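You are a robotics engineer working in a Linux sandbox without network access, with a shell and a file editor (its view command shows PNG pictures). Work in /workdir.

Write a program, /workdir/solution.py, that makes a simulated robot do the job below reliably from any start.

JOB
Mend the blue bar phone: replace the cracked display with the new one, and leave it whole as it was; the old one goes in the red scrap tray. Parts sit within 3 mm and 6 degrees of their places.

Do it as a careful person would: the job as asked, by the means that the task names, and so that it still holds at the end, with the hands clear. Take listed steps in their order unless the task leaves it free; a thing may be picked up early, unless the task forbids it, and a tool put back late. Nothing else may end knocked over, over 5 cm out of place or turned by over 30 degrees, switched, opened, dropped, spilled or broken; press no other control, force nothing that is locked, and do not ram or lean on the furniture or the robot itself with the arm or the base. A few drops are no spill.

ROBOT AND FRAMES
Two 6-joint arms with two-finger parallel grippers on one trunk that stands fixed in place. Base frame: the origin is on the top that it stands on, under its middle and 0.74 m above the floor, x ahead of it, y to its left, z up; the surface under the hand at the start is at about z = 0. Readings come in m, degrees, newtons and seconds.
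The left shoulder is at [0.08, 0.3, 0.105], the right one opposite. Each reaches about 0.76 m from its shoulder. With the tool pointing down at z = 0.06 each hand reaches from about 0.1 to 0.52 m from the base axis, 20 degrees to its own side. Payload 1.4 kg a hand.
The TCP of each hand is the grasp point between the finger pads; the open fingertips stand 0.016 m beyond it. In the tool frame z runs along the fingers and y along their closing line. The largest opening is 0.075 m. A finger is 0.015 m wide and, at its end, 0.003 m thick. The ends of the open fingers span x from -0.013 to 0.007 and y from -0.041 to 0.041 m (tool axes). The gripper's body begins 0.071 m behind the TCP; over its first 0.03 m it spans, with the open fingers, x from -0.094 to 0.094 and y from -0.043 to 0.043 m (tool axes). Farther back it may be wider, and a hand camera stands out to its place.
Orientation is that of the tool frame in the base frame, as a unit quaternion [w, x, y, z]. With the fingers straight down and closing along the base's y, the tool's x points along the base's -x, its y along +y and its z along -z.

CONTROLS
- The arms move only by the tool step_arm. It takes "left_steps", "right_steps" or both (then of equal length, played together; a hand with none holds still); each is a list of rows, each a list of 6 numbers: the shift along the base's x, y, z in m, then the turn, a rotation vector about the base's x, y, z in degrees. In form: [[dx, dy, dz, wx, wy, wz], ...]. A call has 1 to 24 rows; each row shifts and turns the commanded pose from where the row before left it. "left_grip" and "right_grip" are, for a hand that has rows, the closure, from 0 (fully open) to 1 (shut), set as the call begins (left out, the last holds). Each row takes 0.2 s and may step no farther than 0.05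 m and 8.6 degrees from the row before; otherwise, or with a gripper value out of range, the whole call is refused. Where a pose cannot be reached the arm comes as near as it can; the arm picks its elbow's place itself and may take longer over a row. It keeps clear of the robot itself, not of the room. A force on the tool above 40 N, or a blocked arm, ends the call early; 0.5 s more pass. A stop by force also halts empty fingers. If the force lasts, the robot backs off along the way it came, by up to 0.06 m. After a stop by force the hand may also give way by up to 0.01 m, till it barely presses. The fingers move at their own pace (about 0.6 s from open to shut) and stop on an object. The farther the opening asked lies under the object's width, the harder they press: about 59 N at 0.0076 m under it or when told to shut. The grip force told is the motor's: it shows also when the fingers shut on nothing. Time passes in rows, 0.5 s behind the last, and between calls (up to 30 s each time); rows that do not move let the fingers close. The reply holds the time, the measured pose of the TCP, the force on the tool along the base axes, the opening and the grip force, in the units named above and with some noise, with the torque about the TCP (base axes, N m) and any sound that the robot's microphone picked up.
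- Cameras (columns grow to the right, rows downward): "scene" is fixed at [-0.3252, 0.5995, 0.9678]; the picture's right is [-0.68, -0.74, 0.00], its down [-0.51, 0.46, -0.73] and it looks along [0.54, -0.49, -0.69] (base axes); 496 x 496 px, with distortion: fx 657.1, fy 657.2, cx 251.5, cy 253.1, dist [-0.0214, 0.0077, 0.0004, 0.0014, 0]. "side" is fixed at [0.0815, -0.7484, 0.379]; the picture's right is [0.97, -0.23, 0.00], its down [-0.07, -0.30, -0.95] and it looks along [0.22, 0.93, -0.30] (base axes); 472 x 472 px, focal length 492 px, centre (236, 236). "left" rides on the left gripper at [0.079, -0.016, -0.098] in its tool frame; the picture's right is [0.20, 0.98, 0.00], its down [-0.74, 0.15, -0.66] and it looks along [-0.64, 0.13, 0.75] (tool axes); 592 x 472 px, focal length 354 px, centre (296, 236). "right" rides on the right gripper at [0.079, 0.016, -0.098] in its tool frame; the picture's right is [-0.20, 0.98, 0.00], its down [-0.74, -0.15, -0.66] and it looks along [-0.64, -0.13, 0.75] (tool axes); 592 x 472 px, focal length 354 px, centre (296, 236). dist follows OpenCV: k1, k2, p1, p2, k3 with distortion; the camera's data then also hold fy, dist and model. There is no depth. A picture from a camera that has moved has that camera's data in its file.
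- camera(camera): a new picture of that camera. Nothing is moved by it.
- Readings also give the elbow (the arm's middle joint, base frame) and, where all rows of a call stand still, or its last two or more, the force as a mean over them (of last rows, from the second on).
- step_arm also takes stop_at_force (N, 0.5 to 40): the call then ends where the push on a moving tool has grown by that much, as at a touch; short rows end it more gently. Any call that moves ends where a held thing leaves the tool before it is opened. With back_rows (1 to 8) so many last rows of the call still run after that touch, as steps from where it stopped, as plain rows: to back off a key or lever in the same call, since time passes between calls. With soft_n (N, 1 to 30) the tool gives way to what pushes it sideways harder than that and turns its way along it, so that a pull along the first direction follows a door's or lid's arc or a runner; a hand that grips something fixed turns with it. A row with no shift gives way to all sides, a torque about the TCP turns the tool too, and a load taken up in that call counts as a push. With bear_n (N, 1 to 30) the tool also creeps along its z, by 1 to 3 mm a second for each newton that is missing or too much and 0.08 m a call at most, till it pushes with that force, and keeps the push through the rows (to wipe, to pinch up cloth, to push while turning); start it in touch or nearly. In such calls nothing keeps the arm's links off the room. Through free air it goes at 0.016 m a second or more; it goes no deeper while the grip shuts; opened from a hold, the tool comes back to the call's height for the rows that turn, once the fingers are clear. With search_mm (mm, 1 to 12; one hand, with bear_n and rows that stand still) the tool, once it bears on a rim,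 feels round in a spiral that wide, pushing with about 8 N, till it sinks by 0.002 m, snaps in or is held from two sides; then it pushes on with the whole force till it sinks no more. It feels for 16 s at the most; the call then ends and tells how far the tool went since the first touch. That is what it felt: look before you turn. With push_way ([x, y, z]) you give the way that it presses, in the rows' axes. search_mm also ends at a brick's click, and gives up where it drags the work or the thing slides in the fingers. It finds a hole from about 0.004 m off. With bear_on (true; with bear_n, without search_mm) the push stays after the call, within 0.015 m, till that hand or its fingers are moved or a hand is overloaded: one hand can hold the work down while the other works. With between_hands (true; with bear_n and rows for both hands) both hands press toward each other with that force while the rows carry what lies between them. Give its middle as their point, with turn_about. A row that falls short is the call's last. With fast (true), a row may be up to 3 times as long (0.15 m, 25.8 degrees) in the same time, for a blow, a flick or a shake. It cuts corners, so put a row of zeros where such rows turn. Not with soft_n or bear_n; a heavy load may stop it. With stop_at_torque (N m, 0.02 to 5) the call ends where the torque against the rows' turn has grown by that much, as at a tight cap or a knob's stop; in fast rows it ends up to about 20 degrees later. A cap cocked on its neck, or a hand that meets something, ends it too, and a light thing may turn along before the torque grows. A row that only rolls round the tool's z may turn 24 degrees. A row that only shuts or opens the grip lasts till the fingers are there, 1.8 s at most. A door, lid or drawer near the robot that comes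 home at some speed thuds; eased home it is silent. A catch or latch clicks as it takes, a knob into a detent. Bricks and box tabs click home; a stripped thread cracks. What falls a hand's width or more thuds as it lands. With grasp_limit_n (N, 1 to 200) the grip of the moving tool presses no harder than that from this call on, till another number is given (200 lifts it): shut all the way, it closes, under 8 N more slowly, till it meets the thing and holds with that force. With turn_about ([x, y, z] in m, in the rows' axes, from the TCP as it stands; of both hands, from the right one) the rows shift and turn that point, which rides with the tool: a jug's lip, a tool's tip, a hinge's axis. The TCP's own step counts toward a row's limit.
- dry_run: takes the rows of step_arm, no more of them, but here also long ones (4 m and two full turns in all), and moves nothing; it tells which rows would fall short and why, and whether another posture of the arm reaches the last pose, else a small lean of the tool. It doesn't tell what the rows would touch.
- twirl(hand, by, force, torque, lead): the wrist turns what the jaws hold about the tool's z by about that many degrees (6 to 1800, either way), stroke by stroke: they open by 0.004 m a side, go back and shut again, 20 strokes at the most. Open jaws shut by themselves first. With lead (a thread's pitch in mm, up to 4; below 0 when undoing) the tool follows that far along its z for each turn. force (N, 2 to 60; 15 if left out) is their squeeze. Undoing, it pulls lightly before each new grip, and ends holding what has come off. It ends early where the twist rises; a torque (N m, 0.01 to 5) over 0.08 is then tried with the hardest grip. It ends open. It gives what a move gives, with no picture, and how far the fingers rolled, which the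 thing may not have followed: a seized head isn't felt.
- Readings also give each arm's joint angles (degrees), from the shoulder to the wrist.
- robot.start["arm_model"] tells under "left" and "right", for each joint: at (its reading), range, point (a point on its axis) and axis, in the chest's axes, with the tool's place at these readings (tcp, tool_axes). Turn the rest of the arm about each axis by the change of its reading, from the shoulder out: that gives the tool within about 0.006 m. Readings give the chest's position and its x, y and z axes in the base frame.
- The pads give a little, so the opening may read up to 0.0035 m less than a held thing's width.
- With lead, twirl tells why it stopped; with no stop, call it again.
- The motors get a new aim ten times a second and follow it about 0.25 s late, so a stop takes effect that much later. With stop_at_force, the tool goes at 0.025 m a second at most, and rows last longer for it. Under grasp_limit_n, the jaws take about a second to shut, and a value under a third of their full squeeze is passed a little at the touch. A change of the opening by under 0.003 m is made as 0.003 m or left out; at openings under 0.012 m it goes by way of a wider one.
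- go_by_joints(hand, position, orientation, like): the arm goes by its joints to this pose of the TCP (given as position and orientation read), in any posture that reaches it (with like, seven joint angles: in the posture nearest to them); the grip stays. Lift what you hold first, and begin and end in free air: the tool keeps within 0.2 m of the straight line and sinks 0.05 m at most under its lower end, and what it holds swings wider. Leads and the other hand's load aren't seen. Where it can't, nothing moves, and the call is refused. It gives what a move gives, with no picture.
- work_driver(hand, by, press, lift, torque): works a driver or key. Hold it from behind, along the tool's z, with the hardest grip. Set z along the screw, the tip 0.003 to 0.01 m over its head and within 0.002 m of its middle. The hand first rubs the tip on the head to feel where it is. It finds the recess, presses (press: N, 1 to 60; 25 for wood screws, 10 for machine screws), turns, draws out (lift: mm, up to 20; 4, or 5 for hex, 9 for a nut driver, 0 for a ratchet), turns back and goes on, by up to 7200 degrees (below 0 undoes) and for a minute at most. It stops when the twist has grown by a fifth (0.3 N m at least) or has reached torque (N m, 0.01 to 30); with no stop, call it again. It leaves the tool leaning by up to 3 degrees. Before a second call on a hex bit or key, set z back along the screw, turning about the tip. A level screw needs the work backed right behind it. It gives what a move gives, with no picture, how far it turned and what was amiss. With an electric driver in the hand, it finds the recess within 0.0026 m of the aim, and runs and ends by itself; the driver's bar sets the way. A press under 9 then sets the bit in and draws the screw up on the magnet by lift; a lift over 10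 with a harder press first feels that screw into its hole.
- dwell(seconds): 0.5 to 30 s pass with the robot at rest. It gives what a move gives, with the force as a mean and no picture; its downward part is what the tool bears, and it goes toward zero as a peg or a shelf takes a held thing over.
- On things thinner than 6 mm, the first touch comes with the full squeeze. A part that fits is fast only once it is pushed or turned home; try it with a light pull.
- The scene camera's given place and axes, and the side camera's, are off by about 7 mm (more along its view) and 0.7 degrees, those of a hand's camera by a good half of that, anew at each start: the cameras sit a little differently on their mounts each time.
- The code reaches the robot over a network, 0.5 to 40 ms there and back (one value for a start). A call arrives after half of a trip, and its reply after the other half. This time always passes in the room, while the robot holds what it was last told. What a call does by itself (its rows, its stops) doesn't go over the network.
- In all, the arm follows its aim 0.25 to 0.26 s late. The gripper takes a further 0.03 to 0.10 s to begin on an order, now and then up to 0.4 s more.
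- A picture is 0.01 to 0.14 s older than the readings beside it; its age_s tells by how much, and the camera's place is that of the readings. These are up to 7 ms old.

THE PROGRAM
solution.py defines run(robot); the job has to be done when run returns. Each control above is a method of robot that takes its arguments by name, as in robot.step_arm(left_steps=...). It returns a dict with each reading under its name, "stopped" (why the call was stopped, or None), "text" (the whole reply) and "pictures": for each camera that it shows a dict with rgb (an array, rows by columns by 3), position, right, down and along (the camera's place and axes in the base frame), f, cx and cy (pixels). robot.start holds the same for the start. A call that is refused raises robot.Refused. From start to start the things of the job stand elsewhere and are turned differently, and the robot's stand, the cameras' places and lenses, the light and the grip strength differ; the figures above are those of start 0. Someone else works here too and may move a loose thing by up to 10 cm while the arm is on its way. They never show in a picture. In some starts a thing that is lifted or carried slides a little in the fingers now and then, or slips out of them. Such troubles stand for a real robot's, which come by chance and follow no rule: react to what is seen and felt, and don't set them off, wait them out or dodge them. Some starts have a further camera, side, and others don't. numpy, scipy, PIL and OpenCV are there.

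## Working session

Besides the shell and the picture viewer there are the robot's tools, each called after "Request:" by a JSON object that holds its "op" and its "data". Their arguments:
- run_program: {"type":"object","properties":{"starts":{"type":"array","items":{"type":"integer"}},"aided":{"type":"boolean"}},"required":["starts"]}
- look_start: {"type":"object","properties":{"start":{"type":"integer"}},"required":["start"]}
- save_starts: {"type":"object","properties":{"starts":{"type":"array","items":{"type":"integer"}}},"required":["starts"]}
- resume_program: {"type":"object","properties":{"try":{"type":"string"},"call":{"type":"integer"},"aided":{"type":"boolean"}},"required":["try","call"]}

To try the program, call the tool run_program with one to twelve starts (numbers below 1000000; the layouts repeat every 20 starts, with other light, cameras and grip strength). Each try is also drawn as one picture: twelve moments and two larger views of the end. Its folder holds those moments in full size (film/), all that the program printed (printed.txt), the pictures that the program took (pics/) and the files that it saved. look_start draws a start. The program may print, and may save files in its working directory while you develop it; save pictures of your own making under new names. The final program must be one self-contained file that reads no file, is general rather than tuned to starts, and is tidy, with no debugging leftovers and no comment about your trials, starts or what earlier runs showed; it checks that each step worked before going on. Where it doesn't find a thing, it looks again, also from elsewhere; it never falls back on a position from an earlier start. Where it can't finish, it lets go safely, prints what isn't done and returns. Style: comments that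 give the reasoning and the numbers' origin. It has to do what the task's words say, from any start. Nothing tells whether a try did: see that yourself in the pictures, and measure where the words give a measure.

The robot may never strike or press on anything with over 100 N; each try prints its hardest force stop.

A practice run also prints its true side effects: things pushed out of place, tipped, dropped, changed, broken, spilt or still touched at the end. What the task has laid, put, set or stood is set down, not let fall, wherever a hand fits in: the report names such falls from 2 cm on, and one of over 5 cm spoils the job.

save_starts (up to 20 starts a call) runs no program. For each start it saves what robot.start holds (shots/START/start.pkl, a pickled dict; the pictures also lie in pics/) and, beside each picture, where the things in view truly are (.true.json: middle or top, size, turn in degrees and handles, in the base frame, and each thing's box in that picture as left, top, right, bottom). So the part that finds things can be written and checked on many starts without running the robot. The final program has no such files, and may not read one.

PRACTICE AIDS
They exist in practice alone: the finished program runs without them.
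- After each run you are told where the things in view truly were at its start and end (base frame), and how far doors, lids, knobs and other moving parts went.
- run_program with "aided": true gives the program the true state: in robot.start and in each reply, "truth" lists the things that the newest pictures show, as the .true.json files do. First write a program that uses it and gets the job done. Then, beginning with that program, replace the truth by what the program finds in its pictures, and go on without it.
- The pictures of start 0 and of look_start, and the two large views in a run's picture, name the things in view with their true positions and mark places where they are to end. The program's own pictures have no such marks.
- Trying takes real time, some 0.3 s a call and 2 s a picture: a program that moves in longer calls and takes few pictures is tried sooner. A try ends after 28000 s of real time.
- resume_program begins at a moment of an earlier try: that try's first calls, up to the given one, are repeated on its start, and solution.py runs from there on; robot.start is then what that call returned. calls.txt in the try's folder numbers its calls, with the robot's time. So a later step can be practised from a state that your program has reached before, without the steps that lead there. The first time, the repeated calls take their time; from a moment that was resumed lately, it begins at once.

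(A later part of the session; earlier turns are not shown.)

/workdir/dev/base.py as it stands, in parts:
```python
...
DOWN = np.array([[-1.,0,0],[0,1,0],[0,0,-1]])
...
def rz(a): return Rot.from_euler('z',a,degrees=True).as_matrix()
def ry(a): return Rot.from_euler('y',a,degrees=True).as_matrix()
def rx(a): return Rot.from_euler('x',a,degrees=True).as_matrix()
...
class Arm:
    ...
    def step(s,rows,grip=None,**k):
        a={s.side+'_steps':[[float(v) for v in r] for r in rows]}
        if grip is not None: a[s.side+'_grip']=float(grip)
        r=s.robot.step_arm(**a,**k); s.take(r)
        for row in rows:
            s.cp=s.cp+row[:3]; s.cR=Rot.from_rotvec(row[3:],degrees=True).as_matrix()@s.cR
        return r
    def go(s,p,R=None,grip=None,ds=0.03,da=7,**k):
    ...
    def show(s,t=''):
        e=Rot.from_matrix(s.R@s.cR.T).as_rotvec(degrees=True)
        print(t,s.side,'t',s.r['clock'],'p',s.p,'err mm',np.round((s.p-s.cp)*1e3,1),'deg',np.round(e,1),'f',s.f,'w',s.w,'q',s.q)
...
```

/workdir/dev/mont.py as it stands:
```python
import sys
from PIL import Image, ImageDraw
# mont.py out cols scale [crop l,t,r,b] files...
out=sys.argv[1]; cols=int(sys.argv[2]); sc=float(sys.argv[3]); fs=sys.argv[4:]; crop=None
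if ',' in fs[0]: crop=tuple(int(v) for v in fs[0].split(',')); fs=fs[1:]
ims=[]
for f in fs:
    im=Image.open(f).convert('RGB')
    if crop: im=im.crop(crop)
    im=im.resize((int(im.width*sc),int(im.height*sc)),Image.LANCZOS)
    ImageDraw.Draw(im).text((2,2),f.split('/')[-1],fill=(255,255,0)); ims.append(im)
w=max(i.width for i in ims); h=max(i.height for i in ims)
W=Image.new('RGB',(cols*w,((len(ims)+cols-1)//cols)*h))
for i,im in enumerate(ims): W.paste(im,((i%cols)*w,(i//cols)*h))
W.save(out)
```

View /tmp/m.png

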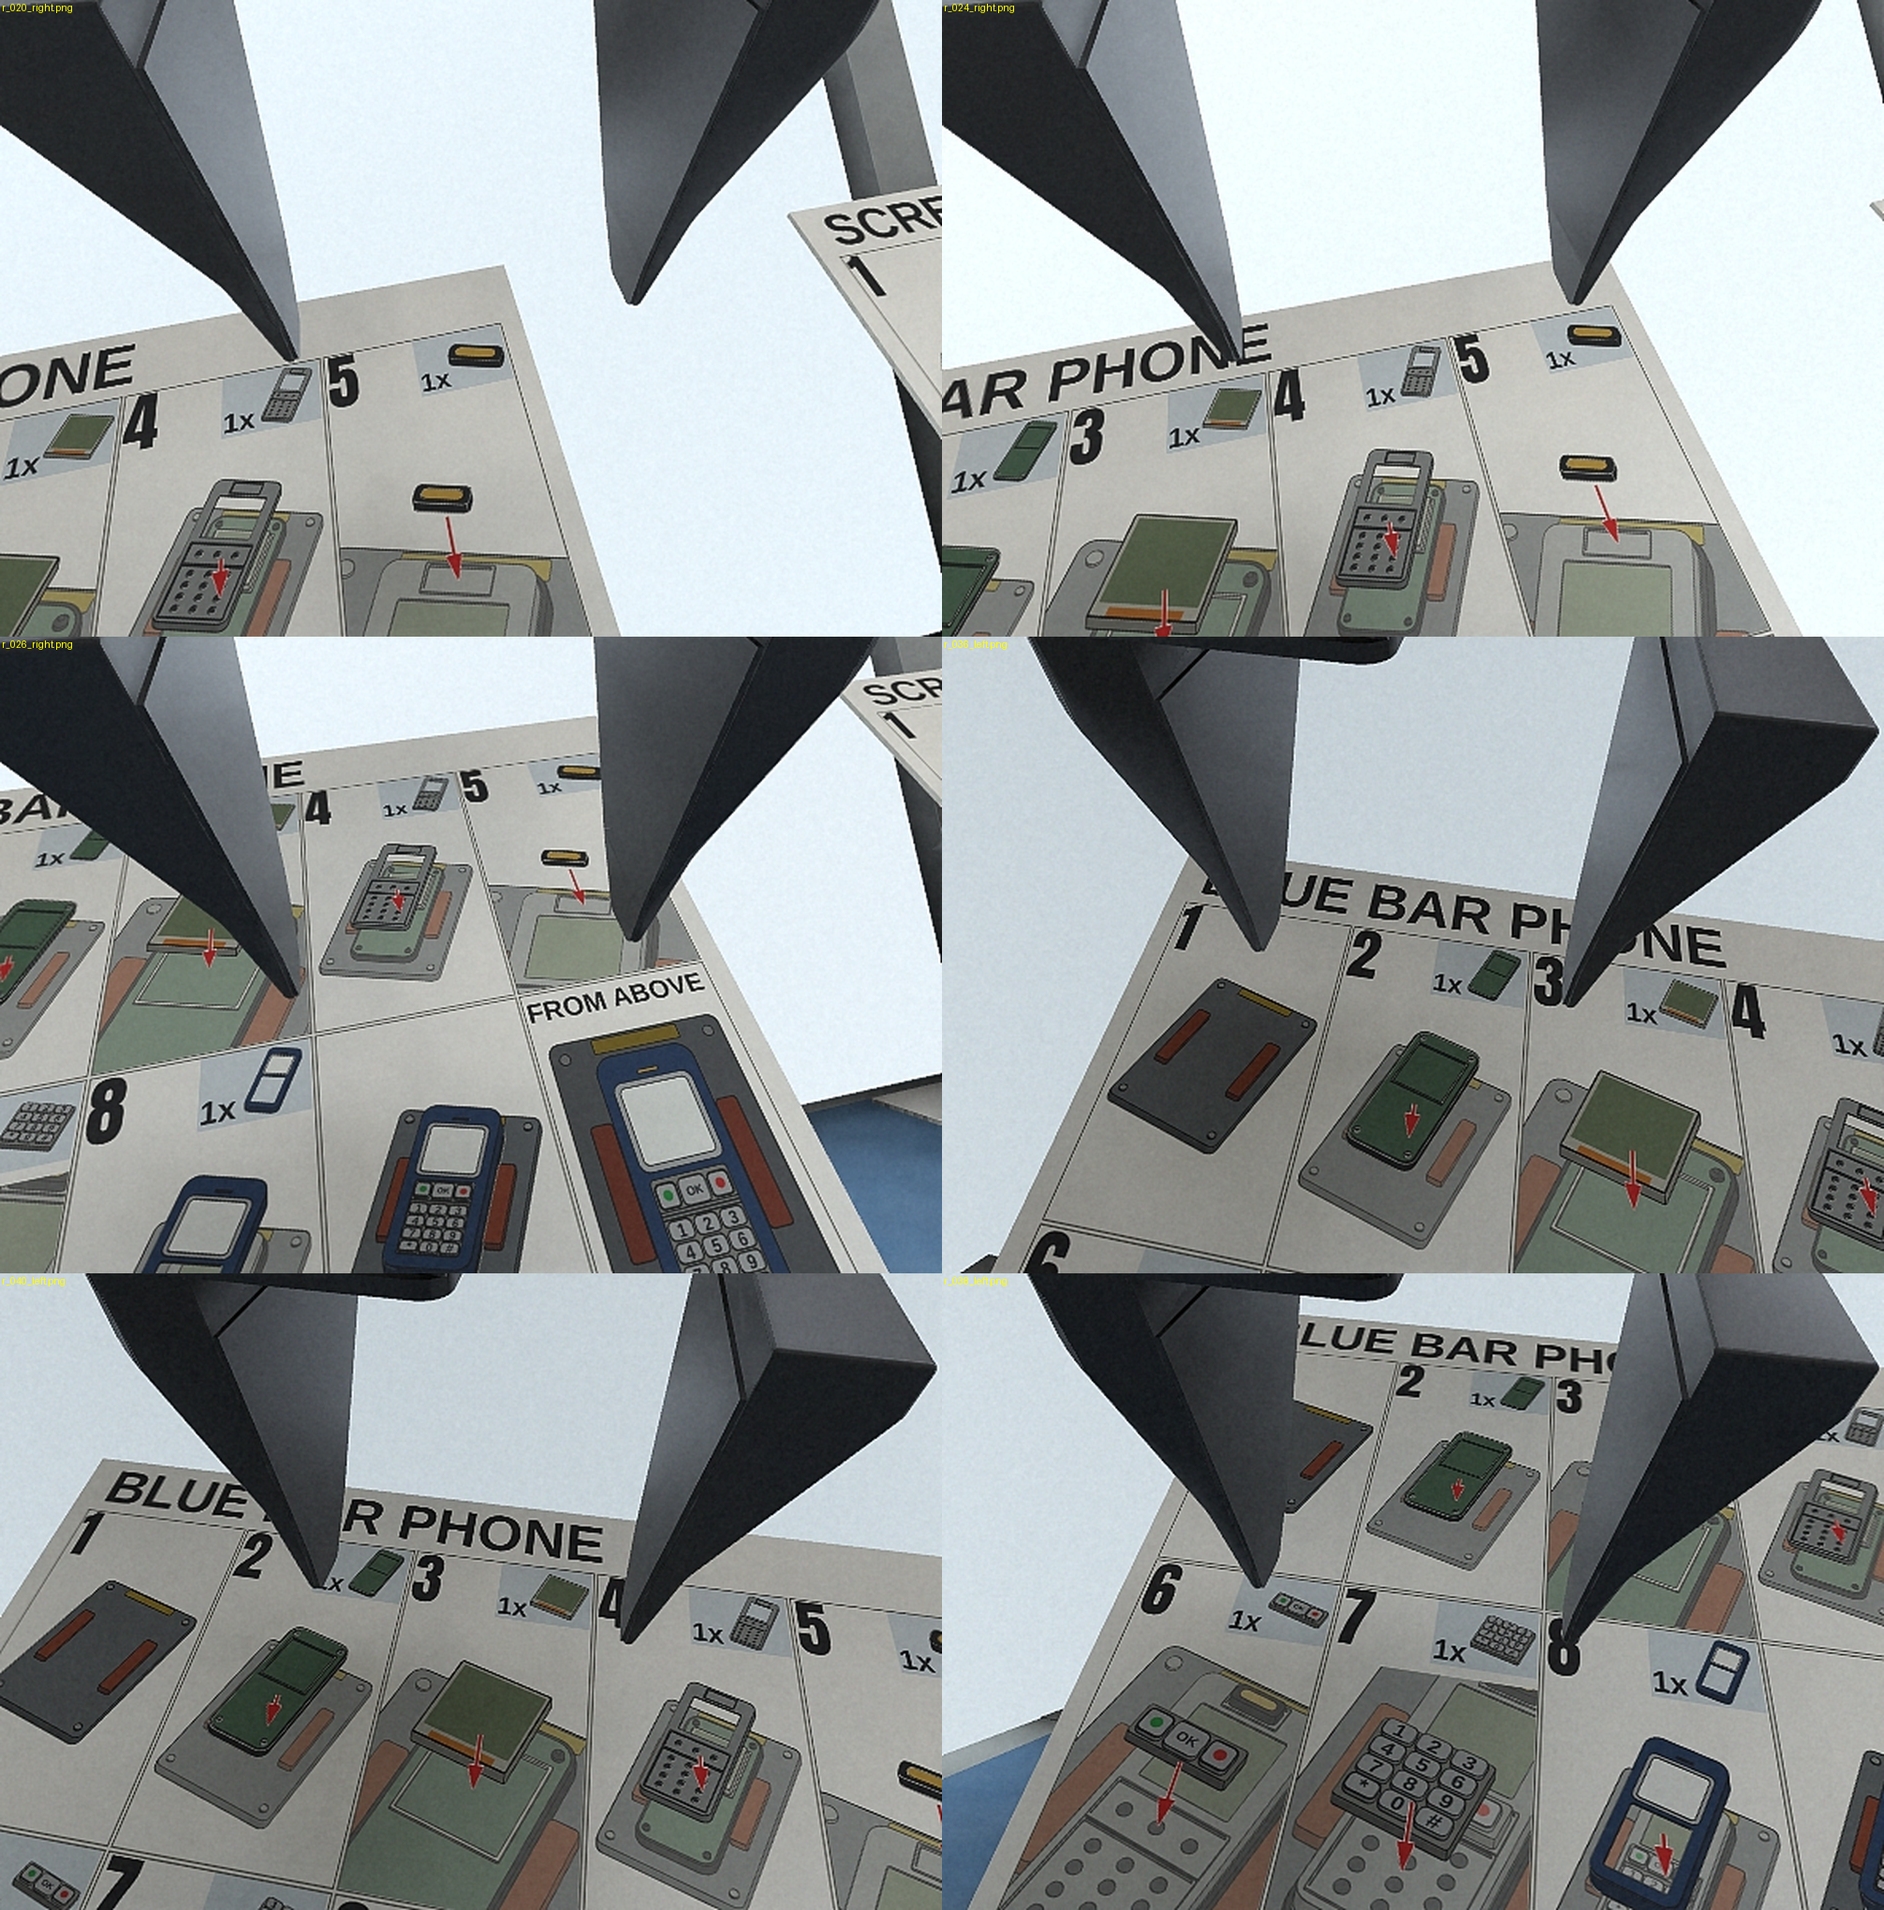

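```bash
cd /workdir && python3 -c "
import pickle
for s in range(20):
    d=pickle.load(open(f'shots/{s}/start.pkl','rb'))['pictures']
    print(s,[(c,d[c]['f'],d[c]['cx'],d[c]['cy'],d[c].get('dist',None) is not None,d[c]['rgb'].shape[:2]) for c in ('left','right')], 'dist' in d['scene'], d['scene']['f'])
" | head -8
cat > dev/e1.py <<'EOF'
def run(robot):
    np.set_printoptions(suppress=True,linewidth=200)
    R=Arm(robot,'right'); L=Arm(robot,'left')
    D=[]
    def snap(tag):
        r=robot.camera(camera='right'); D.append(dict(tag=tag,pic=r['pictures']['right'],r={k:v for k,v in R.r.items() if k not in('pictures','truth')},cp=R.cp.copy(),cR=R.cR.copy()))
    for p,Rm in [([0.33,-0.14,0.10],DOWN),([0.33,-0.135,0.06],DOWN),([0.35,-0.135,0.06],ry(20)@DOWN),([0.30,-0.135,0.06],ry(-20)@DOWN),
                 ([0.33,-0.135,0.07],rx(20)@DOWN),([0.33,-0.135,0.07],rx(-20)@DOWN),([0.34,-0.19,0.06],DOWN),([0.34,-0.07,0.06],DOWN),
                 ([0.356,-0.17,0.07],rz(90)@DOWN),([0.356,-0.17,0.06],rx(25)@rz(90)@DOWN),([0.356,-0.14,0.07],rz(120)@DOWN),([0.35,-0.12,0.07],rz(-60)@DOWN),([0.356,-0.09,0.07],rz(-85)@DOWN),([0.35,-0.135,0.06],DOWN)]:
        R.go(p,Rm); R.step([np.zeros(6)]); R.show(); snap('view')
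    for g in (0.25,0.5,0.75,1,0):
        R.step([np.zeros(6)]*3,grip=g); R.show(); snap('grip')
    for ax in range(3):
        for k,d in enumerate([1]*6+[-1]*12+[1]*6):
            row=np.zeros(6); row[ax]=d*1e-3; R.step([row]); R.show('ax%d'%ax)
            if k%3==2: snap('small')
    r=R.step([[0.03,0.03,0.03,0,0,0]]*4); print(r['text'],r['stopped'])
    r=robot.dry_run(right_steps=[[0.2,0,0,0,0,0]]); print(r)
    pickle.dump(D,open('D.pkl','wb'))
EOF
cat dev/base.py dev/e1.py > solution.py
```

```text
0 [('left', 353.8, 296.0, 236.0, False, (472, 592)), ('right', 353.8, 296.0, 236.0, False, (472, 592))] True 657.1
1 [('left', 353.8, 296.0, 236.0, False, (472, 592)), ('right', 353.8, 296.0, 236.0, False, (472, 592))] True 657.1
2 [('left', 353.8, 296.0, 236.0, False, (472, 592)), ('right', 353.8, 296.0, 236.0, False, (472, 592))] True 657.1
3 [('left', 353.8, 296.0, 236.0, False, (472, 592)), ('right', 353.8, 296.0, 236.0, False, (472, 592))] True 451.4
4 [('left', 353.8, 296.0, 236.0, False, (472, 592)), ('right', 353.8, 296.0, 236.0, False, (472, 592))] True 611.7
5 [('left', 353.8, 296.0, 236.0, False, (472, 592)), ('right', 353.8, 296.0, 236.0, False, (472, 592))] True 592.0
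6 [('left', 353.8, 296.0, 236.0, False, (472, 592)), ('right', 353.8, 296.0, 236.0, False, (472, 592))] True 657.1
7 [('left', 353.8, 296.0, 236.0, False, (472, 592)), ('right', 353.8, 296.0, 236.0, False, (472, 592))] True 657.1
```

Request:
{"op": "run_program", "data": {"starts": [0]}}

```text
start 0: the program crashed; ended at 102 s after 150 calls; force stops 0; side effects: none; picture: runs/004_start0/film.png
truly, at the start (base frame, m): new display middle [0.388, 0.01, 0.003], turned 46.0 degrees; call key strip middle [0.35, -0.13, 0.026], turned -90.0 degrees; number keypad middle [0.32, -0.13, 0.026], turned -90.0 degrees; rear housing middle [0.356, -0.13, 0.014], turned -90.0 degrees; steel inner frame middle [0.356, -0.13, 0.02], turned -90.0 degrees; blue front cover middle [0.356, -0.13, 0.023], turned -90.0 degrees; cracked display middle [0.38, -0.13, 0.019], turned -90.0 degrees; scrap tray top [0.218, 0.088, 0.004], turned -115.0 degrees; gold phone body middle [0.296, -0.53, 0.004], turned -90.0 degrees; red scrap tray middle [0.218, 0.088, 0.01], turned -115.0 degrees; red pressure plate middle [0.451, -0.57, 0.017], turned 0.0 degrees; screen press leaflet middle [0.619, -0.545, 0.133], turned -90.0 degrees; bar phone leaflet middle [0.617, 0.025, 0.133], turned -89.0 degrees; new white screen middle [0.296, -0.62, 0.015], turned -90.0 degrees; screen rest middle [0.296, -0.62, 0.007], turned -90.0 degrees
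truly, at the end (base frame, m): new display middle [0.388, 0.01, 0.003], turned 46.0 degrees; earpiece middle [0.408, -0.13, 0.025], turned -90.0 degrees; call key strip middle [0.35, -0.13, 0.026], turned -90.0 degrees; number keypad middle [0.32, -0.13, 0.026], turned -90.0 degrees; rear housing middle [0.356, -0.13, 0.014], turned -90.0 degrees; steel inner frame middle [0.356, -0.13, 0.02], turned -90.0 degrees; blue front cover middle [0.356, -0.13, 0.023], turned -90.0 degrees; cracked display middle [0.38, -0.13, 0.019], turned -90.0 degrees; scrap tray top [0.218, 0.088, 0.004], turned -115.0 degrees; red scrap tray middle [0.218, 0.088, 0.01], turned -115.0 degrees; bar phone leaflet middle [0.617, 0.025, 0.133], turned -89.0 degrees; gold phone body middle [0.296, -0.53, 0.004], turned -90.0 degrees; red pressure plate middle [0.451, -0.57, 0.017], turned 0.0 degrees
.0, 90.8, 65.9, 90.0, 26.2]
ax2 right t 93.9 p [ 0.3499 -0.1355  0.0607] err mm [-0.1 -0.5  2.7] deg [-0.1  0.2  0.1] f [0.8 0.1 0.5] w 0.0749 q [26.3, 23.5, 0.0, 90.8, 65.9, 90.0, 26.2]
ax2 right t 94.7 p [ 0.3498 -0.135   0.0591] err mm [-0.2 -0.   2.1] deg [-0.1  0.1  0.1] f [-0.7 -0.6  0.5] w 0.0749 q [26.3, 23.5, 0.0, 91.2, 65.5, 90.0, 26.2]
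ax2 right t 95.4 p [ 0.3503 -0.1352  0.0582] err mm [ 0.3 -0.2  2.2] deg [-0.1  0.1  0.1] f [-0.9 -1.  -0.1] w 0.0749 q [26.3, 23.5, 0.0, 91.3, 65.2, 90.0, 26.2]
ax2 right t 96.2 p [ 0.3501 -0.1347  0.0576] err mm [0.1 0.3 2.6] deg [-0.   0.   0.1] f [ 0.2 -0.1  0.2] w 0.0749 q [26.3, 23.5, 0.0, 91.5, 65.0, 90.0, 26.2]
ax2 right t 96.9 p [ 0.3501 -0.1351  0.0563] err mm [ 0.1 -0.1  2.3] deg [-0.   0.   0.1] f [1.1 0.8 0.5] w 0.0749 q [26.3, 23.6, 0.0, 91.7, 64.8, 90.0, 26.2]
ax2 right t 97.7 p [ 0.3499 -0.135   0.0563] err mm [-0.1 -0.   1.3] deg [-0.1  0.1  0.1] f [-0.3 -0.4 -0.4] w 0.0749 q [26.3, 23.6, 0.0, 91.7, 64.8, 90.0, 26.2]
ax2 right t 98.5 p [ 0.3498 -0.1354  0.0564] err mm [-0.2 -0.4  0.4] deg [-0.1  0.1  0.1] f [-1.5  0.1 -0.4] w 0.0749 q [26.3, 23.6, 0.0, 91.7, 64.9, 90.0, 26.2]
ax2 right t 99.2 p [ 0.3497 -0.1356  0.0572] err mm [-0.3 -0.6  0.2] deg [-0.1  0.2  0.1] f [-0.7  0.2 -1.2] w 0.0749 q [26.2, 23.6, 0.0, 91.6, 65.0, 90.0, 26.2]
ax2 right t 100.0 p [ 0.3499 -0.1362  0.0582] err mm [-0.1 -1.2  0.2] deg [-0.1  0.2 -0. ] f [ 0.1  1.  -1. ] w 0.0749 q [26.2, 23.5, 0.0, 91.4, 65.3, 90.0, 26.2]
ax2 right t 100.7 p [ 0.3496 -0.1351  0.0579] err mm [-0.4 -0.1 -1.1] deg [-0.1  0.2  0.1] f [-1.4 -0.6 -0.9] w 0.0749 q [26.3, 23.6, 0.0, 91.4, 65.2, 90.0, 26.2]
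ax2 right t 101.5 p [ 0.3499 -0.1353  0.0596] err mm [-0.1 -0.3 -0.4] deg [-0.1  0.2 -0. ] f [-0.1 -0.1  0. ] w 0.0749 q [26.3, 23.6, 0.0, 91.0, 65.7, 90.0, 26.2]
Traceback (most recent call last):
  File "solution.py", line 55, in run
    r=R.step([[0.03,0.03,0.03,0,0,0]]*4); print(r['text'],r['stopped'])
  File "solution.py", line 21, in step
    r=s.robot.step_arm(**a,**k); s.take(r)
Refused: row 1 steps farther than a row can; nothing moved
```

```bash
cd /workdir/runs/004_start0; head -67 printed.txt | sed -e 's/right t//; s/w 0.0749//; s/  */ /g' | cut -c1-170; ls pics/*_right.png | tr '\n' ' '
```

```text
 2.5 p [ 0.3289 -0.1404 0.0983] err mm [-1.1 -0.4 -1.7] deg [0.1 0.5 0.3] f [ 0.1 -0.3 0.6] q [26.9, 18.0, 0.0, 89.9, 72.6, 89.7, 26.7]
 4.2 p [ 0.3282 -0.1354 0.0619] err mm [-1.8 -0.4 1.9] deg [0.3 0.1 0.2] f [ 0.4 0.7 -0.4] q [27.7, 19.0, 0.0, 96.8, 64.1, 89.7, 27.5]
 6.2 p [ 0.3483 -0.1343 0.0613] err mm [-1.7 0.7 1.3] deg [-0.1 -0.3 0. ] f [-1.3 -0.6 0.3] q [23.3, 40.9, 0.0, 70.0, 87.3, 82.5, 22.1]
 8.7 p [ 0.3007 -0.1356 0.0599] err mm [ 0.7 -0.6 -0.1] deg [0.1 0.4 0.4] f [1.4 0.1 0.3] q [36.0, -1.0, 0.0, 120.1, 44.7, 101.2, 34.1]
 11.0 p [ 0.3294 -0.1353 0.0696] err mm [-0.6 -0.3 -0.4] deg [-0.4 -0.1 -0.2] f [-0.5 0.4 -0.3] q [19.2, 12.7, 0.0, 105.4, 55.0, 71.6, 20.5]
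 13.6 p [ 0.3293 -0.1354 0.0704] err mm [-0.7 -0.4 0.4] deg [0.3 0. 0.2] f [-1.5 -0.4 0.4] q [35.2, 29.2, 0.0, 82.9, 79.6, 105.9, 36.6]
 15.5 p [ 0.3405 -0.1911 0.0607] err mm [ 0.5 -1.1 0.7] deg [-0.6 0.1 0. ] f [0.7 0.7 1. ] q [18.8, 17.1, 0.0, 99.5, 63.7, 90.6, 18.8]
 17.8 p [ 0.341 -0.0704 0.0618] err mm [ 1. -0.4 1.8] deg [ 0.2 -0.2 0.1] f [-0.7 -1.4 -0.3] q [35.2, 28.7, 0.0, 82.9, 68.1, 90.0, 35.1]
 21.8 p [ 0.3551 -0.1699 0.0705] err mm [-0.9 0.1 0.5] deg [-0.3 0.3 -0.2] f [ 1.2 0.8 -0.1] q [30.6, 16.9, 0.0, 97.7, 65.8, 90.2, -59.2]
 23.9 p [ 0.3549 -0.1694 0.0597] err mm [-1.1 0.6 -0.3] deg [-0.7 0.2 -0.2] f [ 1. -0.2 0.3] q [19.1, 8.2, 0.0, 110.1, 53.3, 67.0, -68.9]
 26.5 p [ 0.3551 -0.1401 0.0707] err mm [-0.9 -0.1 0.7] deg [ 0.1 -0.1 -0.3] f [-0.5 -0.3 -0.1] q [35.9, 15.2, 0.0, 99.7, 65.0, 89.9, -83.8]
 33.6 p [ 0.3498 -0.119 0.0705] err mm [-0.2 1. 0.5] deg [-0. 0.2 0.4] f [0.5 0.1 0.2] q [24.6, 16.9, 0.0, 97.6, 65.8, 90.0, 84.2]
 35.7 p [ 0.3571 -0.0901 0.0701] err mm [ 1.1 -0.1 0.1] deg [-0. 0.2 0.3] f [-0.5 0.5 0.1] q [28.8, 16.8, 0.0, 97.7, 65.5, 89.9, 113.6]
 39.7 p [ 0.3494 -0.1361 0.0625] err mm [-0.6 -1.1 2.5] deg [ 0.1 -0.1 -0.3] f [-0.9 -0.5 -0.3] q [26.1, 22.9, 0.0, 91.2, 65.7, 90.0, 26.5]
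 41.0 p [ 0.35 -0.1359 0.0611] err mm [-0. -0.9 1.1] deg [-0.1 0.2 -0.2] f [-0.7 0.2 0.1] w 0.056 q [26.2, 23.4, 0.0, 90.9, 65.9, 90.0, 26.4]
 42.4 p [ 0.3498 -0.1355 0.0611] err mm [-0.2 -0.5 1.1] deg [-0.1 0.2 -0. ] f [ 0.3 -0.1 -0.1] w 0.0381 q [26.2, 23.4, 0.0, 90.9, 65.9, 90.0, 26.3]
 43.8 p [ 0.3499 -0.1357 0.0612] err mm [-0.1 -0.7 1.2] deg [-0.1 0.2 -0.1] f [-0.3 -0.5 0.7] w 0.0189 q [26.2, 23.4, 0.0, 90.9, 65.9, 90.0, 26.3]
 45.2 p [ 0.35 -0.1358 0.0612] err mm [-0. -0.8 1.2] deg [-0.1 0.2 -0.1] f [ 0.3 0.3 -0.5] w 0.0 q [26.2, 23.4, 0.0, 90.9, 65.9, 90.0, 26.3]
 46.8 p [ 0.3497 -0.1355 0.0612] err mm [-0.3 -0.5 1.2] deg [-0.1 0.2 -0. ] f [ 0.4 -0.6 -1.7] q [26.3, 23.4, 0.0, 90.8, 66.0, 90.0, 26.3]
ax0 47.6 p [ 0.3505 -0.1362 0.061 ] err mm [-0.5 -1.2 1. ] deg [-0.1 0.1 -0.1] f [-0.1 0. 1. ] q [26.1, 23.5, 0.0, 90.8, 65.9, 90.0, 26.2]
ax0 48.3 p [ 0.3514 -0.1352 0.0607] err mm [-0.6 -0.2 0.7] deg [-0.1 0.2 -0. ] f [-3.3 -0.2 -0.5] q [26.2, 23.8, 0.0, 90.4, 66.0, 90.0, 26.2]
ax0 49.1 p [ 0.3512 -0.1351 0.0608] err mm [-1.8 -0.1 0.8] deg [-0.1 0.2 -0. ] f [-1.8 -0.9 -0.3] q [26.2, 23.8, 0.0, 90.4, 66.0, 90.0, 26.2]
ax0 49.9 p [ 0.3537 -0.1347 0.0613] err mm [-0.3 0.3 1.3] deg [-0.1 0.1 -0.1] f [-1.9 -0.9 0.1] q [26.1, 24.2, 0.0, 89.7, 66.2, 90.0, 26.2]
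ax0 50.6 p [ 0.3538 -0.1347 0.0614] err mm [-1.2 0.3 1.4] deg [-0. 0. -0.1] f [-1.6 -0.6 0.3] q [26.1, 24.2, 0.0, 89.7, 66.2, 90.0, 26.2]
ax0 51.4 p [ 0.3548 -0.1341 0.0608] err mm [-1.2 0.9 0.8] deg [-0.1 0. -0. ] f [-0.8 -1.4 -0.3] q [26.1, 24.4, 0.0, 89.4, 66.2, 90.0, 26.1]
ax0 52.1 p [ 0.3549 -0.1341 0.0608] err mm [-0.1 0.9 0.8] deg [-0.1 0. -0. ] f [-0.9 0.2 -0.1] q [26.1, 24.4, 0.0, 89.4, 66.2, 90.0, 26.1]
ax0 52.9 p [ 0.3549 -0.1341 0.0608] err mm [0.9 0.9 0.8] deg [-0. 0. -0.] f [ 0. 0.6 -0.4] q [26.1, 24.4, 0.0, 89.5, 66.2, 90.0, 26.1]
ax0 53.6 p [ 0.3533 -0.1346 0.0599] err mm [ 0.3 0.4 -0.1] deg [-0.2 0.2 -0. ] f [0.3 0.9 0.3] q [26.1, 24.4, 0.0, 89.8, 66.1, 90.0, 26.1]
ax0 54.4 p [ 0.3522 -0.1346 0.059 ] err mm [ 0.2 0.4 -1. ] deg [-0.3 0.5 0.1] f [ 0.5 0.5 -1. ] q [26.2, 24.4, 0.0, 90.0, 66.1, 90.0, 26.1]
ax0 55.2 p [ 0.3509 -0.1352 0.0587] err mm [-0.1 -0.2 -1.3] deg [-0.3 0.6 0.1] f [ 1.7 0.6 -0.3] q [26.2, 24.2, 0.0, 90.3, 66.1, 90.0, 26.1]
ax0 55.9 p [ 0.3504 -0.1352 0.0593] err mm [ 0.4 -0.2 -0.7] deg [-0.3 0.5 0.1] f [ 1.3 -0.4 0.4] q [26.3, 24.1, 0.0, 90.4, 66.1, 90.0, 26.2]
ax0 56.7 p [ 0.349 -0.1359 0.0587] err mm [-0. -0.9 -1.3] deg [-0.5 0.7 0.1] f [ 1. 0. -0.2] q [26.3, 23.9, 0.0, 90.9, 66.0, 90.0, 26.2]
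ax0 57.4 p [ 0.3479 -0.1359 0.0595] err mm [-0.1 -0.9 -0.5] deg [-0.3 0.6 0.1] f [ 1. -1.4 0.8] q [26.3, 23.6, 0.0, 91.1, 66.0, 90.0, 26.2]
ax0 58.2 p [ 0.3473 -0.1357 0.0591] err mm [ 0.3 -0.7 -0.9] deg [-0.3 0.6 0.1] f [1.2 0. 0.6] q [26.4, 23.5, 0.0, 91.4, 65.9, 90.0, 26.3]
ax0 59.0 p [ 0.3457 -0.1353 0.0587] err mm [-0.3 -0.3 -1.3] deg [-0.3 0.6 0.1] f [0.5 0.4 0.3] q [26.5, 23.2, 0.0, 91.7, 65.8, 90.0, 26.4]
ax0 59.7 p [ 0.3455 -0.1353 0.0597] err mm [ 0.5 -0.3 -0.3] deg [-0.3 0.5 0.1] f [ 3.8 2.4 -0.5] q [26.6, 23.1, 0.0, 91.8, 65.7, 90.0, 26.5]
ax0 60.5 p [ 0.3449 -0.1355 0.0594] err mm [ 0.9 -0.5 -0.6] deg [-0.3 0.6 0.1] f [ 1.6 0.7 -0.6] q [26.6, 23.0, 0.0, 91.9, 65.8, 90.0, 26.5]
ax0 61.2 p [ 0.3449 -0.1355 0.0594] err mm [-0.1 -0.5 -0.6] deg [-0.3 0.6 0.1] f [ 1. 0.7 -0.1] q [26.6, 23.0, 0.0, 91.9, 65.8, 90.0, 26.5]
ax0 62.0 p [ 0.345 -0.1357 0.0594] err mm [-1. -0.7 -0.6] deg [-0.3 0.6 0.1] f [ 1.7 0.4 -0.5] q [26.6, 23.0, 0.0, 91.9, 65.7, 90.0, 26.5]
ax0 62.7 p [ 0.3453 -0.136 0.0591] err mm [-1.7 -1. -0.9] deg [-0.3 0.6 -0. ] f [-1.2 -1.2 -0.2] q [26.5, 23.1, 0.0, 91.9, 65.8, 90.0, 26.4]
ax0 63.5 p [ 0.3453 -0.1358 0.0592] err mm [-2.7 -0.8 -0.8] deg [-0.3 0.6 -0. ] f [-0.5 -0.3 -0.2] q [26.5, 23.0, 0.0, 91.9, 65.8, 90.0, 26.5]
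ax0 64.2 p [ 0.3476 -0.1352 0.0608] err mm [-1.4 -0.2 0.8] deg [-0.1 0.2 -0. ] f [-1.6 0.4 -0.1] q [26.4, 23.1, 0.0, 91.4, 65.8, 90.0, 26.4]
ax0 65.0 p [ 0.3491 -0.1343 0.0613] err mm [-0.9 0.7 1.3] deg [-0.1 0.1 -0. ] f [-1.2 -0.1 -0.4] q [26.4, 23.3, 0.0, 90.9, 65.9, 90.0, 26.4]
ax1 65.8 p [ 0.3493 -0.1341 0.0619] err mm [-0.7 -0.1 1.9] deg [-0.1 0.1 -0. ] f [-1.1 0. -0.7] q [26.5, 23.4, 0.0, 90.7, 66.0, 90.0, 26.5]
ax1 66.5 p [ 0.3495 -0.1331 0.0615] err mm [-0.5 -0.1 1.5] deg [-0.1 0.1 0.1] f [-1.8 -1.4 -1. ] q [26.6, 23.5, 0.0, 90.6, 66.0, 90.0, 26.5]
ax1 67.3 p [ 0.35 -0.132 0.0609] err mm [-0. -0. 0.9] deg [-0.1 0.1 0.1] f [-1.3 -0.1 -0.2] q [26.7, 23.8, 0.0, 90.4, 66.0, 90.0, 26.6]
ax1 68.0 p [ 0.35 -0.1318 0.0609] err mm [-0. -0.8 0.9] deg [-0.1 0.1 0.1] f [-0.3 -0.6 -0.3] q [26.7, 23.8, 0.0, 90.4, 65.9, 90.0, 26.6]
ax1 68.8 p [ 0.3495 -0.1307 0.0617] err mm [-0.5 -0.7 1.7] deg [-0.1 0.1 0.1] f [-1.2 -0.7 0.1] q [26.9, 23.8, 0.0, 90.2, 66.2, 90.0, 26.8]
ax1 69.5 p [ 0.3495 -0.1302 0.0613] err mm [-0.5 -1.2 1.3] deg [-0.1 0.1 0.1] f [-0.9 -1.5 -0.6] q [27.0, 23.8, 0.0, 90.2, 66.1, 90.0, 26.9]
ax1 70.3 p [ 0.35 -0.1307 0.0611] err mm [-0. -0.7 1.1] deg [-0.1 0.1 -0. ] f [-1.9 -0.1 0.2] q [26.9, 23.9, 0.0, 90.2, 66.1, 90.0, 26.8]
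ax1 71.1 p [ 0.3499 -0.1306 0.0612] err mm [-0.1 0.4 1.2] deg [-0.1 0.1 0.1] f [ 0.1 -0.1 0.7] q [26.9, 23.8, 0.0, 90.2, 66.1, 90.0, 26.9]
ax1 71.8 p [ 0.35 -0.1315 0.0611] err mm [-0. 0.5 1.1] deg [-0.1 0.1 -0. ] f [ 0. 0.4 -0.3] q [26.8, 23.8, 0.0, 90.3, 66.0, 90.0, 26.8]
ax1 72.6 p [ 0.3499 -0.1313 0.0611] err mm [-0.1 1.7 1.1] deg [-0.1 0.1 0.1] f [ 3.2 1.7 -0.1] q [26.8, 23.8, 0.0, 90.3, 66.0, 90.0, 26.7]
ax1 73.4 p [ 0.3486 -0.133 0.0596] err mm [-1.4 1. -0.4] deg [-0.3 0.5 -0. ] f [-3. -0.8 -1.4] q [26.6, 23.9, 0.0, 90.6, 66.1, 90.0, 26.6]
ax1 74.2 p [ 0.3495 -0.1341 0.06 ] err mm [-0.5 0.9 0. ] deg [-0.2 0.5 -0. ] f [ 0.9 0.7 -0.2] q [26.5, 23.8, 0.0, 90.6, 66.0, 90.0, 26.5]
ax1 75.0 p [ 0.3494 -0.1341 0.0599] err mm [-0.6 1.9 -0.1] deg [-0.2 0.5 -0. ] f [0. 0.8 0.2] q [26.5, 23.8, 0.0, 90.6, 66.0, 90.0, 26.5]
ax1 75.7 p [ 0.35 -0.1353 0.06 ] err mm [-0. 1.7 0. ] deg [-0.2 0.5 -0. ] f [2.9 2.2 0.9] q [26.3, 23.7, 0.0, 90.7, 66.0, 90.0, 26.3]
ax1 76.5 p [ 0.3499 -0.1365 0.0593] err mm [-0.1 1.5 -0.7] deg [-0.3 0.5 -0. ] f [2.4 1.6 1.1] q [26.1, 23.8, 0.0, 90.8, 66.0, 90.0, 26.1]
ax1 77.2 p [ 0.35 -0.1382 0.0596] err mm [-0. 0.8 -0.4] deg [-0.3 0.6 -0. ] f [0. 0.4 0.4] q [25.9, 23.7, 0.0, 90.9, 66.0, 90.0, 25.9]
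ax1 78.0 p [ 0.3494 -0.1386 0.0589] err mm [-0.6 1.4 -1.1] deg [-0.3 0.6 -0. ] f [2.4 1. 1. ] q [25.9, 23.6, 0.0, 91.2, 65.9, 90.0, 25.9]
ax1 78.7 p [ 0.3499 -0.14 0.0593] err mm [-0.1 1. -0.7] deg [-0.3 0.6 -0. ] f [-2.7 0.3 -0.6] q [25.6, 23.5, 0.0, 91.2, 65.9, 90.0, 25.6]
ax1 79.5 p [ 0.3496 -0.1395 0.0593] err mm [-0.4 0.5 -0.7] deg [-0.3 0.6 0.1] f [-0.7 0.2 -0.1] q [25.7, 23.5, 0.0, 91.2, 65.9, 90.0, 25.7]
ax1 80.3 p [ 0.3493 -0.1391 0.0593] err mm [-0.7 -0.1 -0.7] deg [-0.3 0.6 0.1] f [-1. -0.7 -0.4] q [25.8, 23.5, 0.0, 91.2, 66.0, 90.0, 25.7]
ax1 81.0 p [ 0.3492 -0.1385 0.0594] err mm [-0.8 -0.5 -0.6] deg [-0.3 0.6 0.2] f [-0.7 -0.2 -1. ] q [25.9, 23.5, 0.0, 91.2, 66.0, 90.0, 25.7]
ax1 81.8 p [ 0.3489 -0.138 0.0595] err mm [-1.1 -1. -0.5] deg [-0.3 0.6 0.2] f [-0.3 -1.2 -0.5] q [25.9, 23.5, 0.0, 91.2, 66.0, 90.0, 25.8]
ax1 82.5 p [ 0.3504 -0.1374 0.0608] err mm [ 0.4 -1.4 0.8] deg [-0.2 0.3 0.1] f [1.8 1.9 0.2] q [26.0, 23.5, 0.0, 90.9, 66.0, 90.0, 25.9]
ax1 83.3 p [ 0.3491 -0.136 0.0605] err mm [-0.9 -1. 0.5] deg [-0.2 0.5 0.1] f [-2.8 -1.8 -0.6] q [26.2, 23.6, 0.0, 90.8, 66.1, 90.0, 26.1]
pics/000_right.png pics/003_right.png pics/006_right.png pics/010_right.png pics/013_right.png pics/017_right.png pics/020_right.png pics/023_right.png pics/027_right.png pics/030_right.png pics/034_right.png pics/037_right.png pics/042_right.png pics/045_right.png pics/049_right.png pics/051_right.png pics/053_right.png pics/055_right.png pics/058_right.png pics/060_right.png pics/064_right.png pics/069_right.png pics/073_right.png pics/078_right.png pics/082_right.png pics/086_right.png pics/091_right.png pics/095_right.png pics/100_right.png pics/104_right.png pics/109_right.png pics/113_right.png pics/117_right.png pics/122_right.png pics/126_right.png pics/131_right.png pics/135_right.png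 pics/140_right.png pics/144_right.png pics/148_right.png pics/153_right.png pics/157_right.png pics/162_right.png pics/166_right.png 
```

```bash
cd /workdir/runs/004_start0/pics;  python3 /workdir/dev/mont.py /tmp/m.png 4 0.8 $(ls *_right.png | sed -n 2,17p)
```

```text
(no output)
```

View /tmp/m.png

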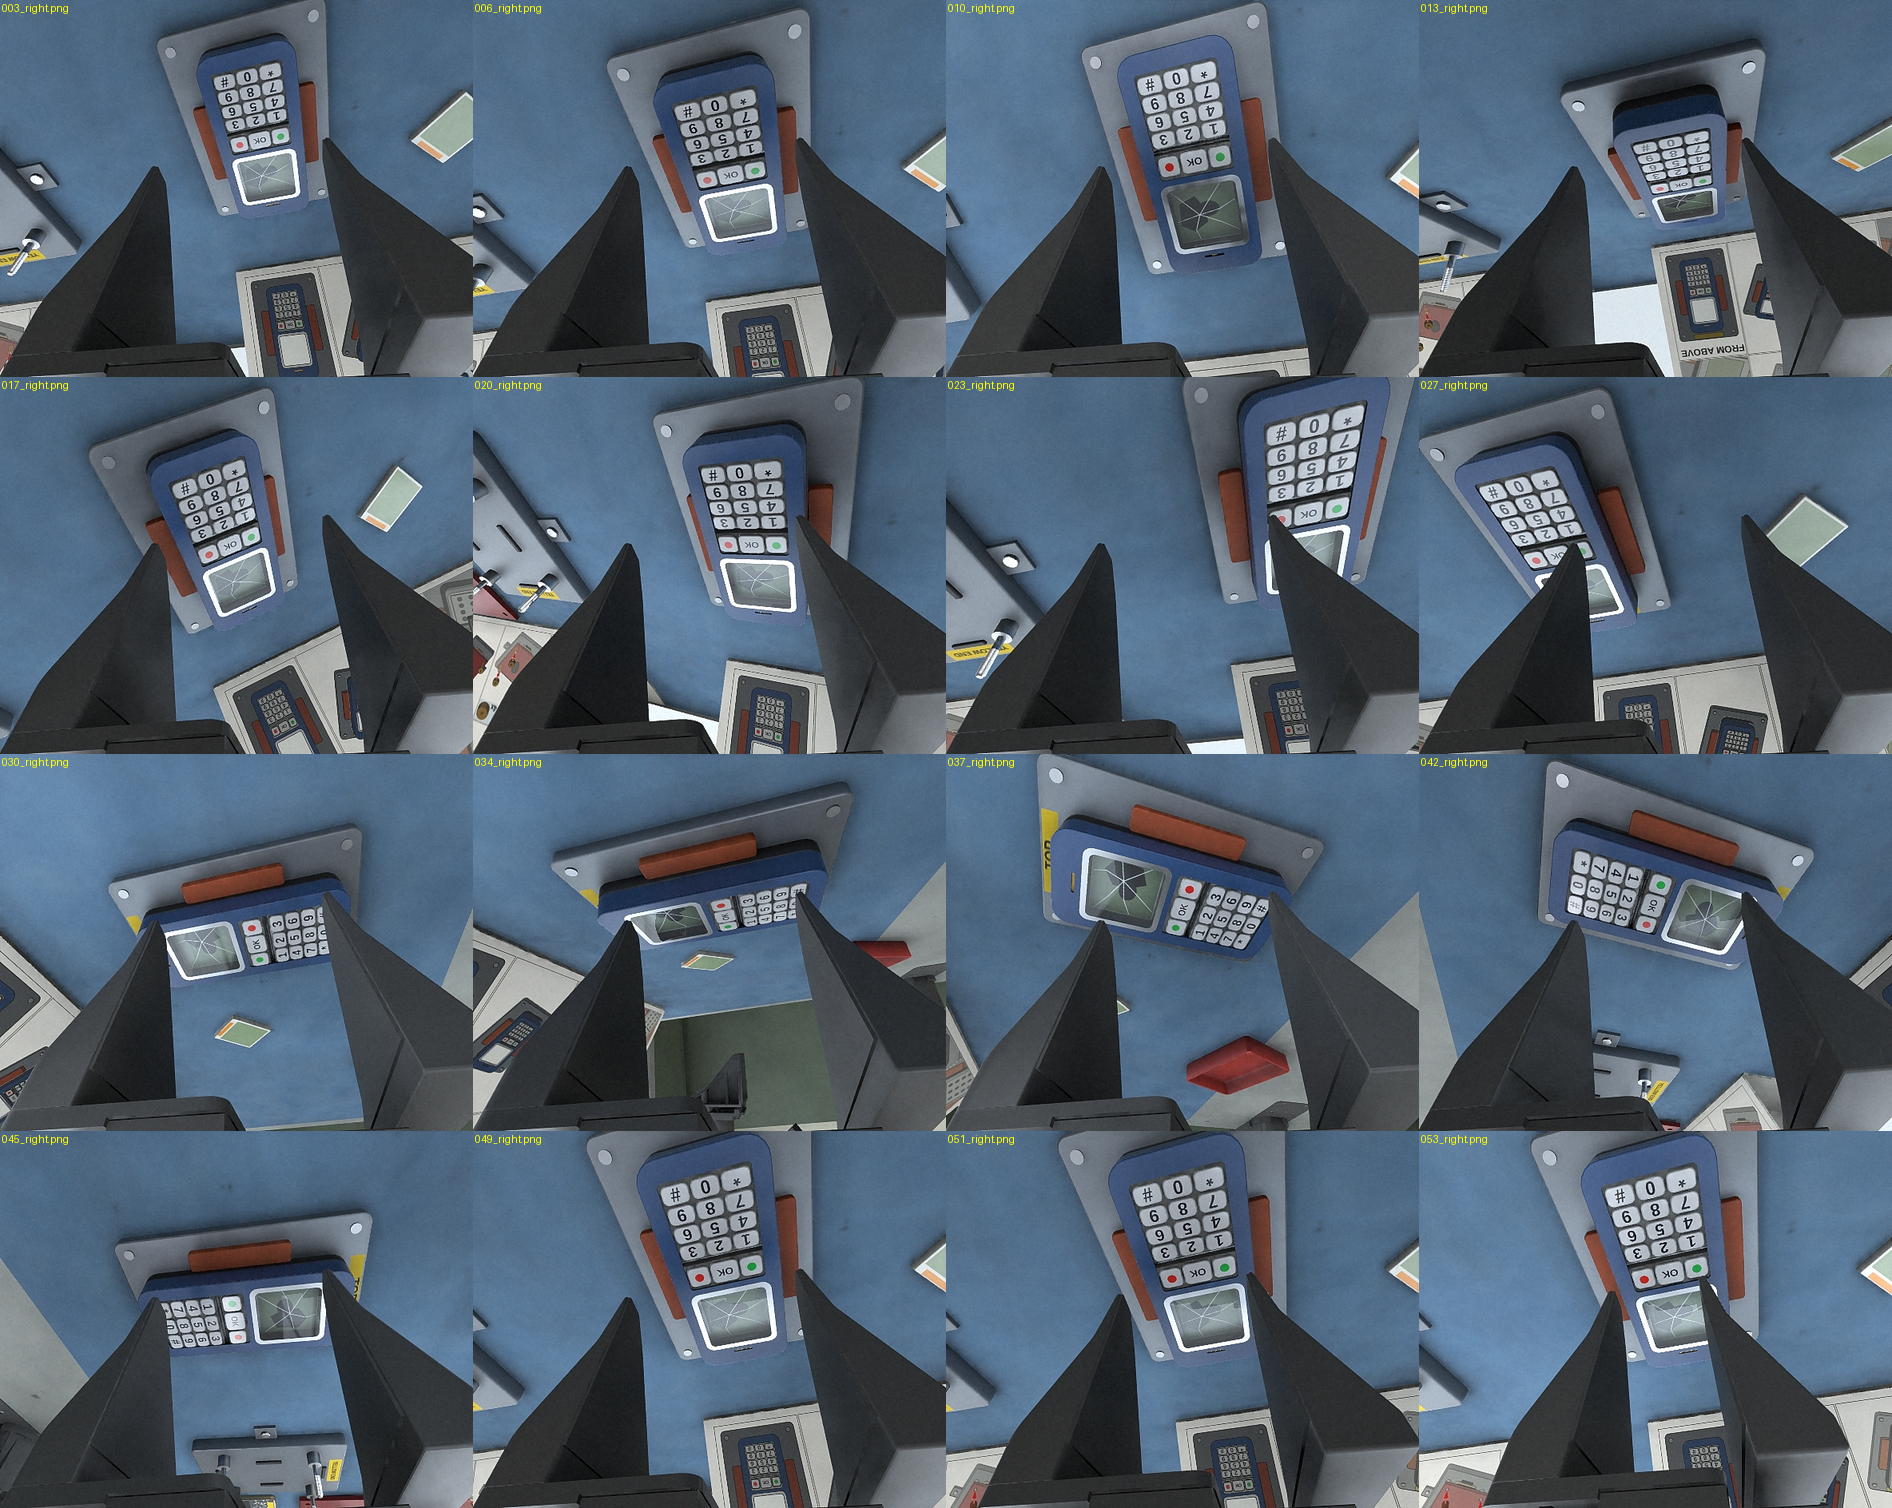

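```bash
cd /workdir && cat > dev/util.py <<'EOF'
import numpy as np, json, cv2, pickle, glob, os, sys
from PIL import Image
from scipy.spatial.transform import Rotation as Rot
np.set_printoptions(suppress=True,linewidth=200,precision=2)
def load(png):
    d=json.load(open(png[:-4]+'.json')); d['rgb']=np.array(Image.open(png).convert('RGB')); return d
def camT(d):
    T=np.eye(4); M=np.array([d['right'],d['down'],d['along']]).T; u,_,v=np.linalg.svd(M); T[:3,:3]=u@v; T[:3,3]=np.array(d['position'])*1e3; return T
def proj(d,Tco,P):
    Q=P@Tco[:3,:3].T+Tco[:3,3]; return Q[...,:2]/Q[...,2:]*d['f']+[d['cx'],d['cy']]
def rect(d,Tco,z,xr=(-95,95),yr=(-60,60),s=8,grid=True):
    xs=np.arange(xr[0],xr[1],1/s); ys=np.arange(yr[1],yr[0],-1/s); X,Y=np.meshgrid(xs,ys)
    uv=proj(d,Tco,np.dstack([X,Y,X*0+z])).astype(np.float32)
    im=cv2.remap(d['rgb'],uv[...,0],uv[...,1],cv2.INTER_CUBIC)
    if grid:
        for x in range(int(np.ceil(xr[0]/10))*10,int(xr[1]),10):
            u=int((x-xr[0])*s); im[::6,u]=(255,255,0); cv2.putText(im,str(x),(u+2,12),0,0.4,(255,255,0))
        for y in range(int(np.floor(yr[1]/10))*10,int(yr[0]),-10):
            v=int((yr[1]-y)*s); im[v,::6]=(255,255,0); cv2.putText(im,str(y),(2,v+12),0,0.4,(255,255,0))
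    return im
def save(f,im): Image.fromarray(im).save(f)
def tr(x,y,z):
    T=np.eye(4); T[:3,3]=x,y,z; return T
inv=np.linalg.inv
EOF
cd dev; python3 -c "
from util import *
d=load('../runs/004_start0/pics/010_right.png')
T=inv(camT(d))@tr(356,-130,0)
save('/tmp/m.png',np.vstack([rect(d,T,8,s=7),rect(d,T,29,s=7)]))
"
```

```text
(no output)
```

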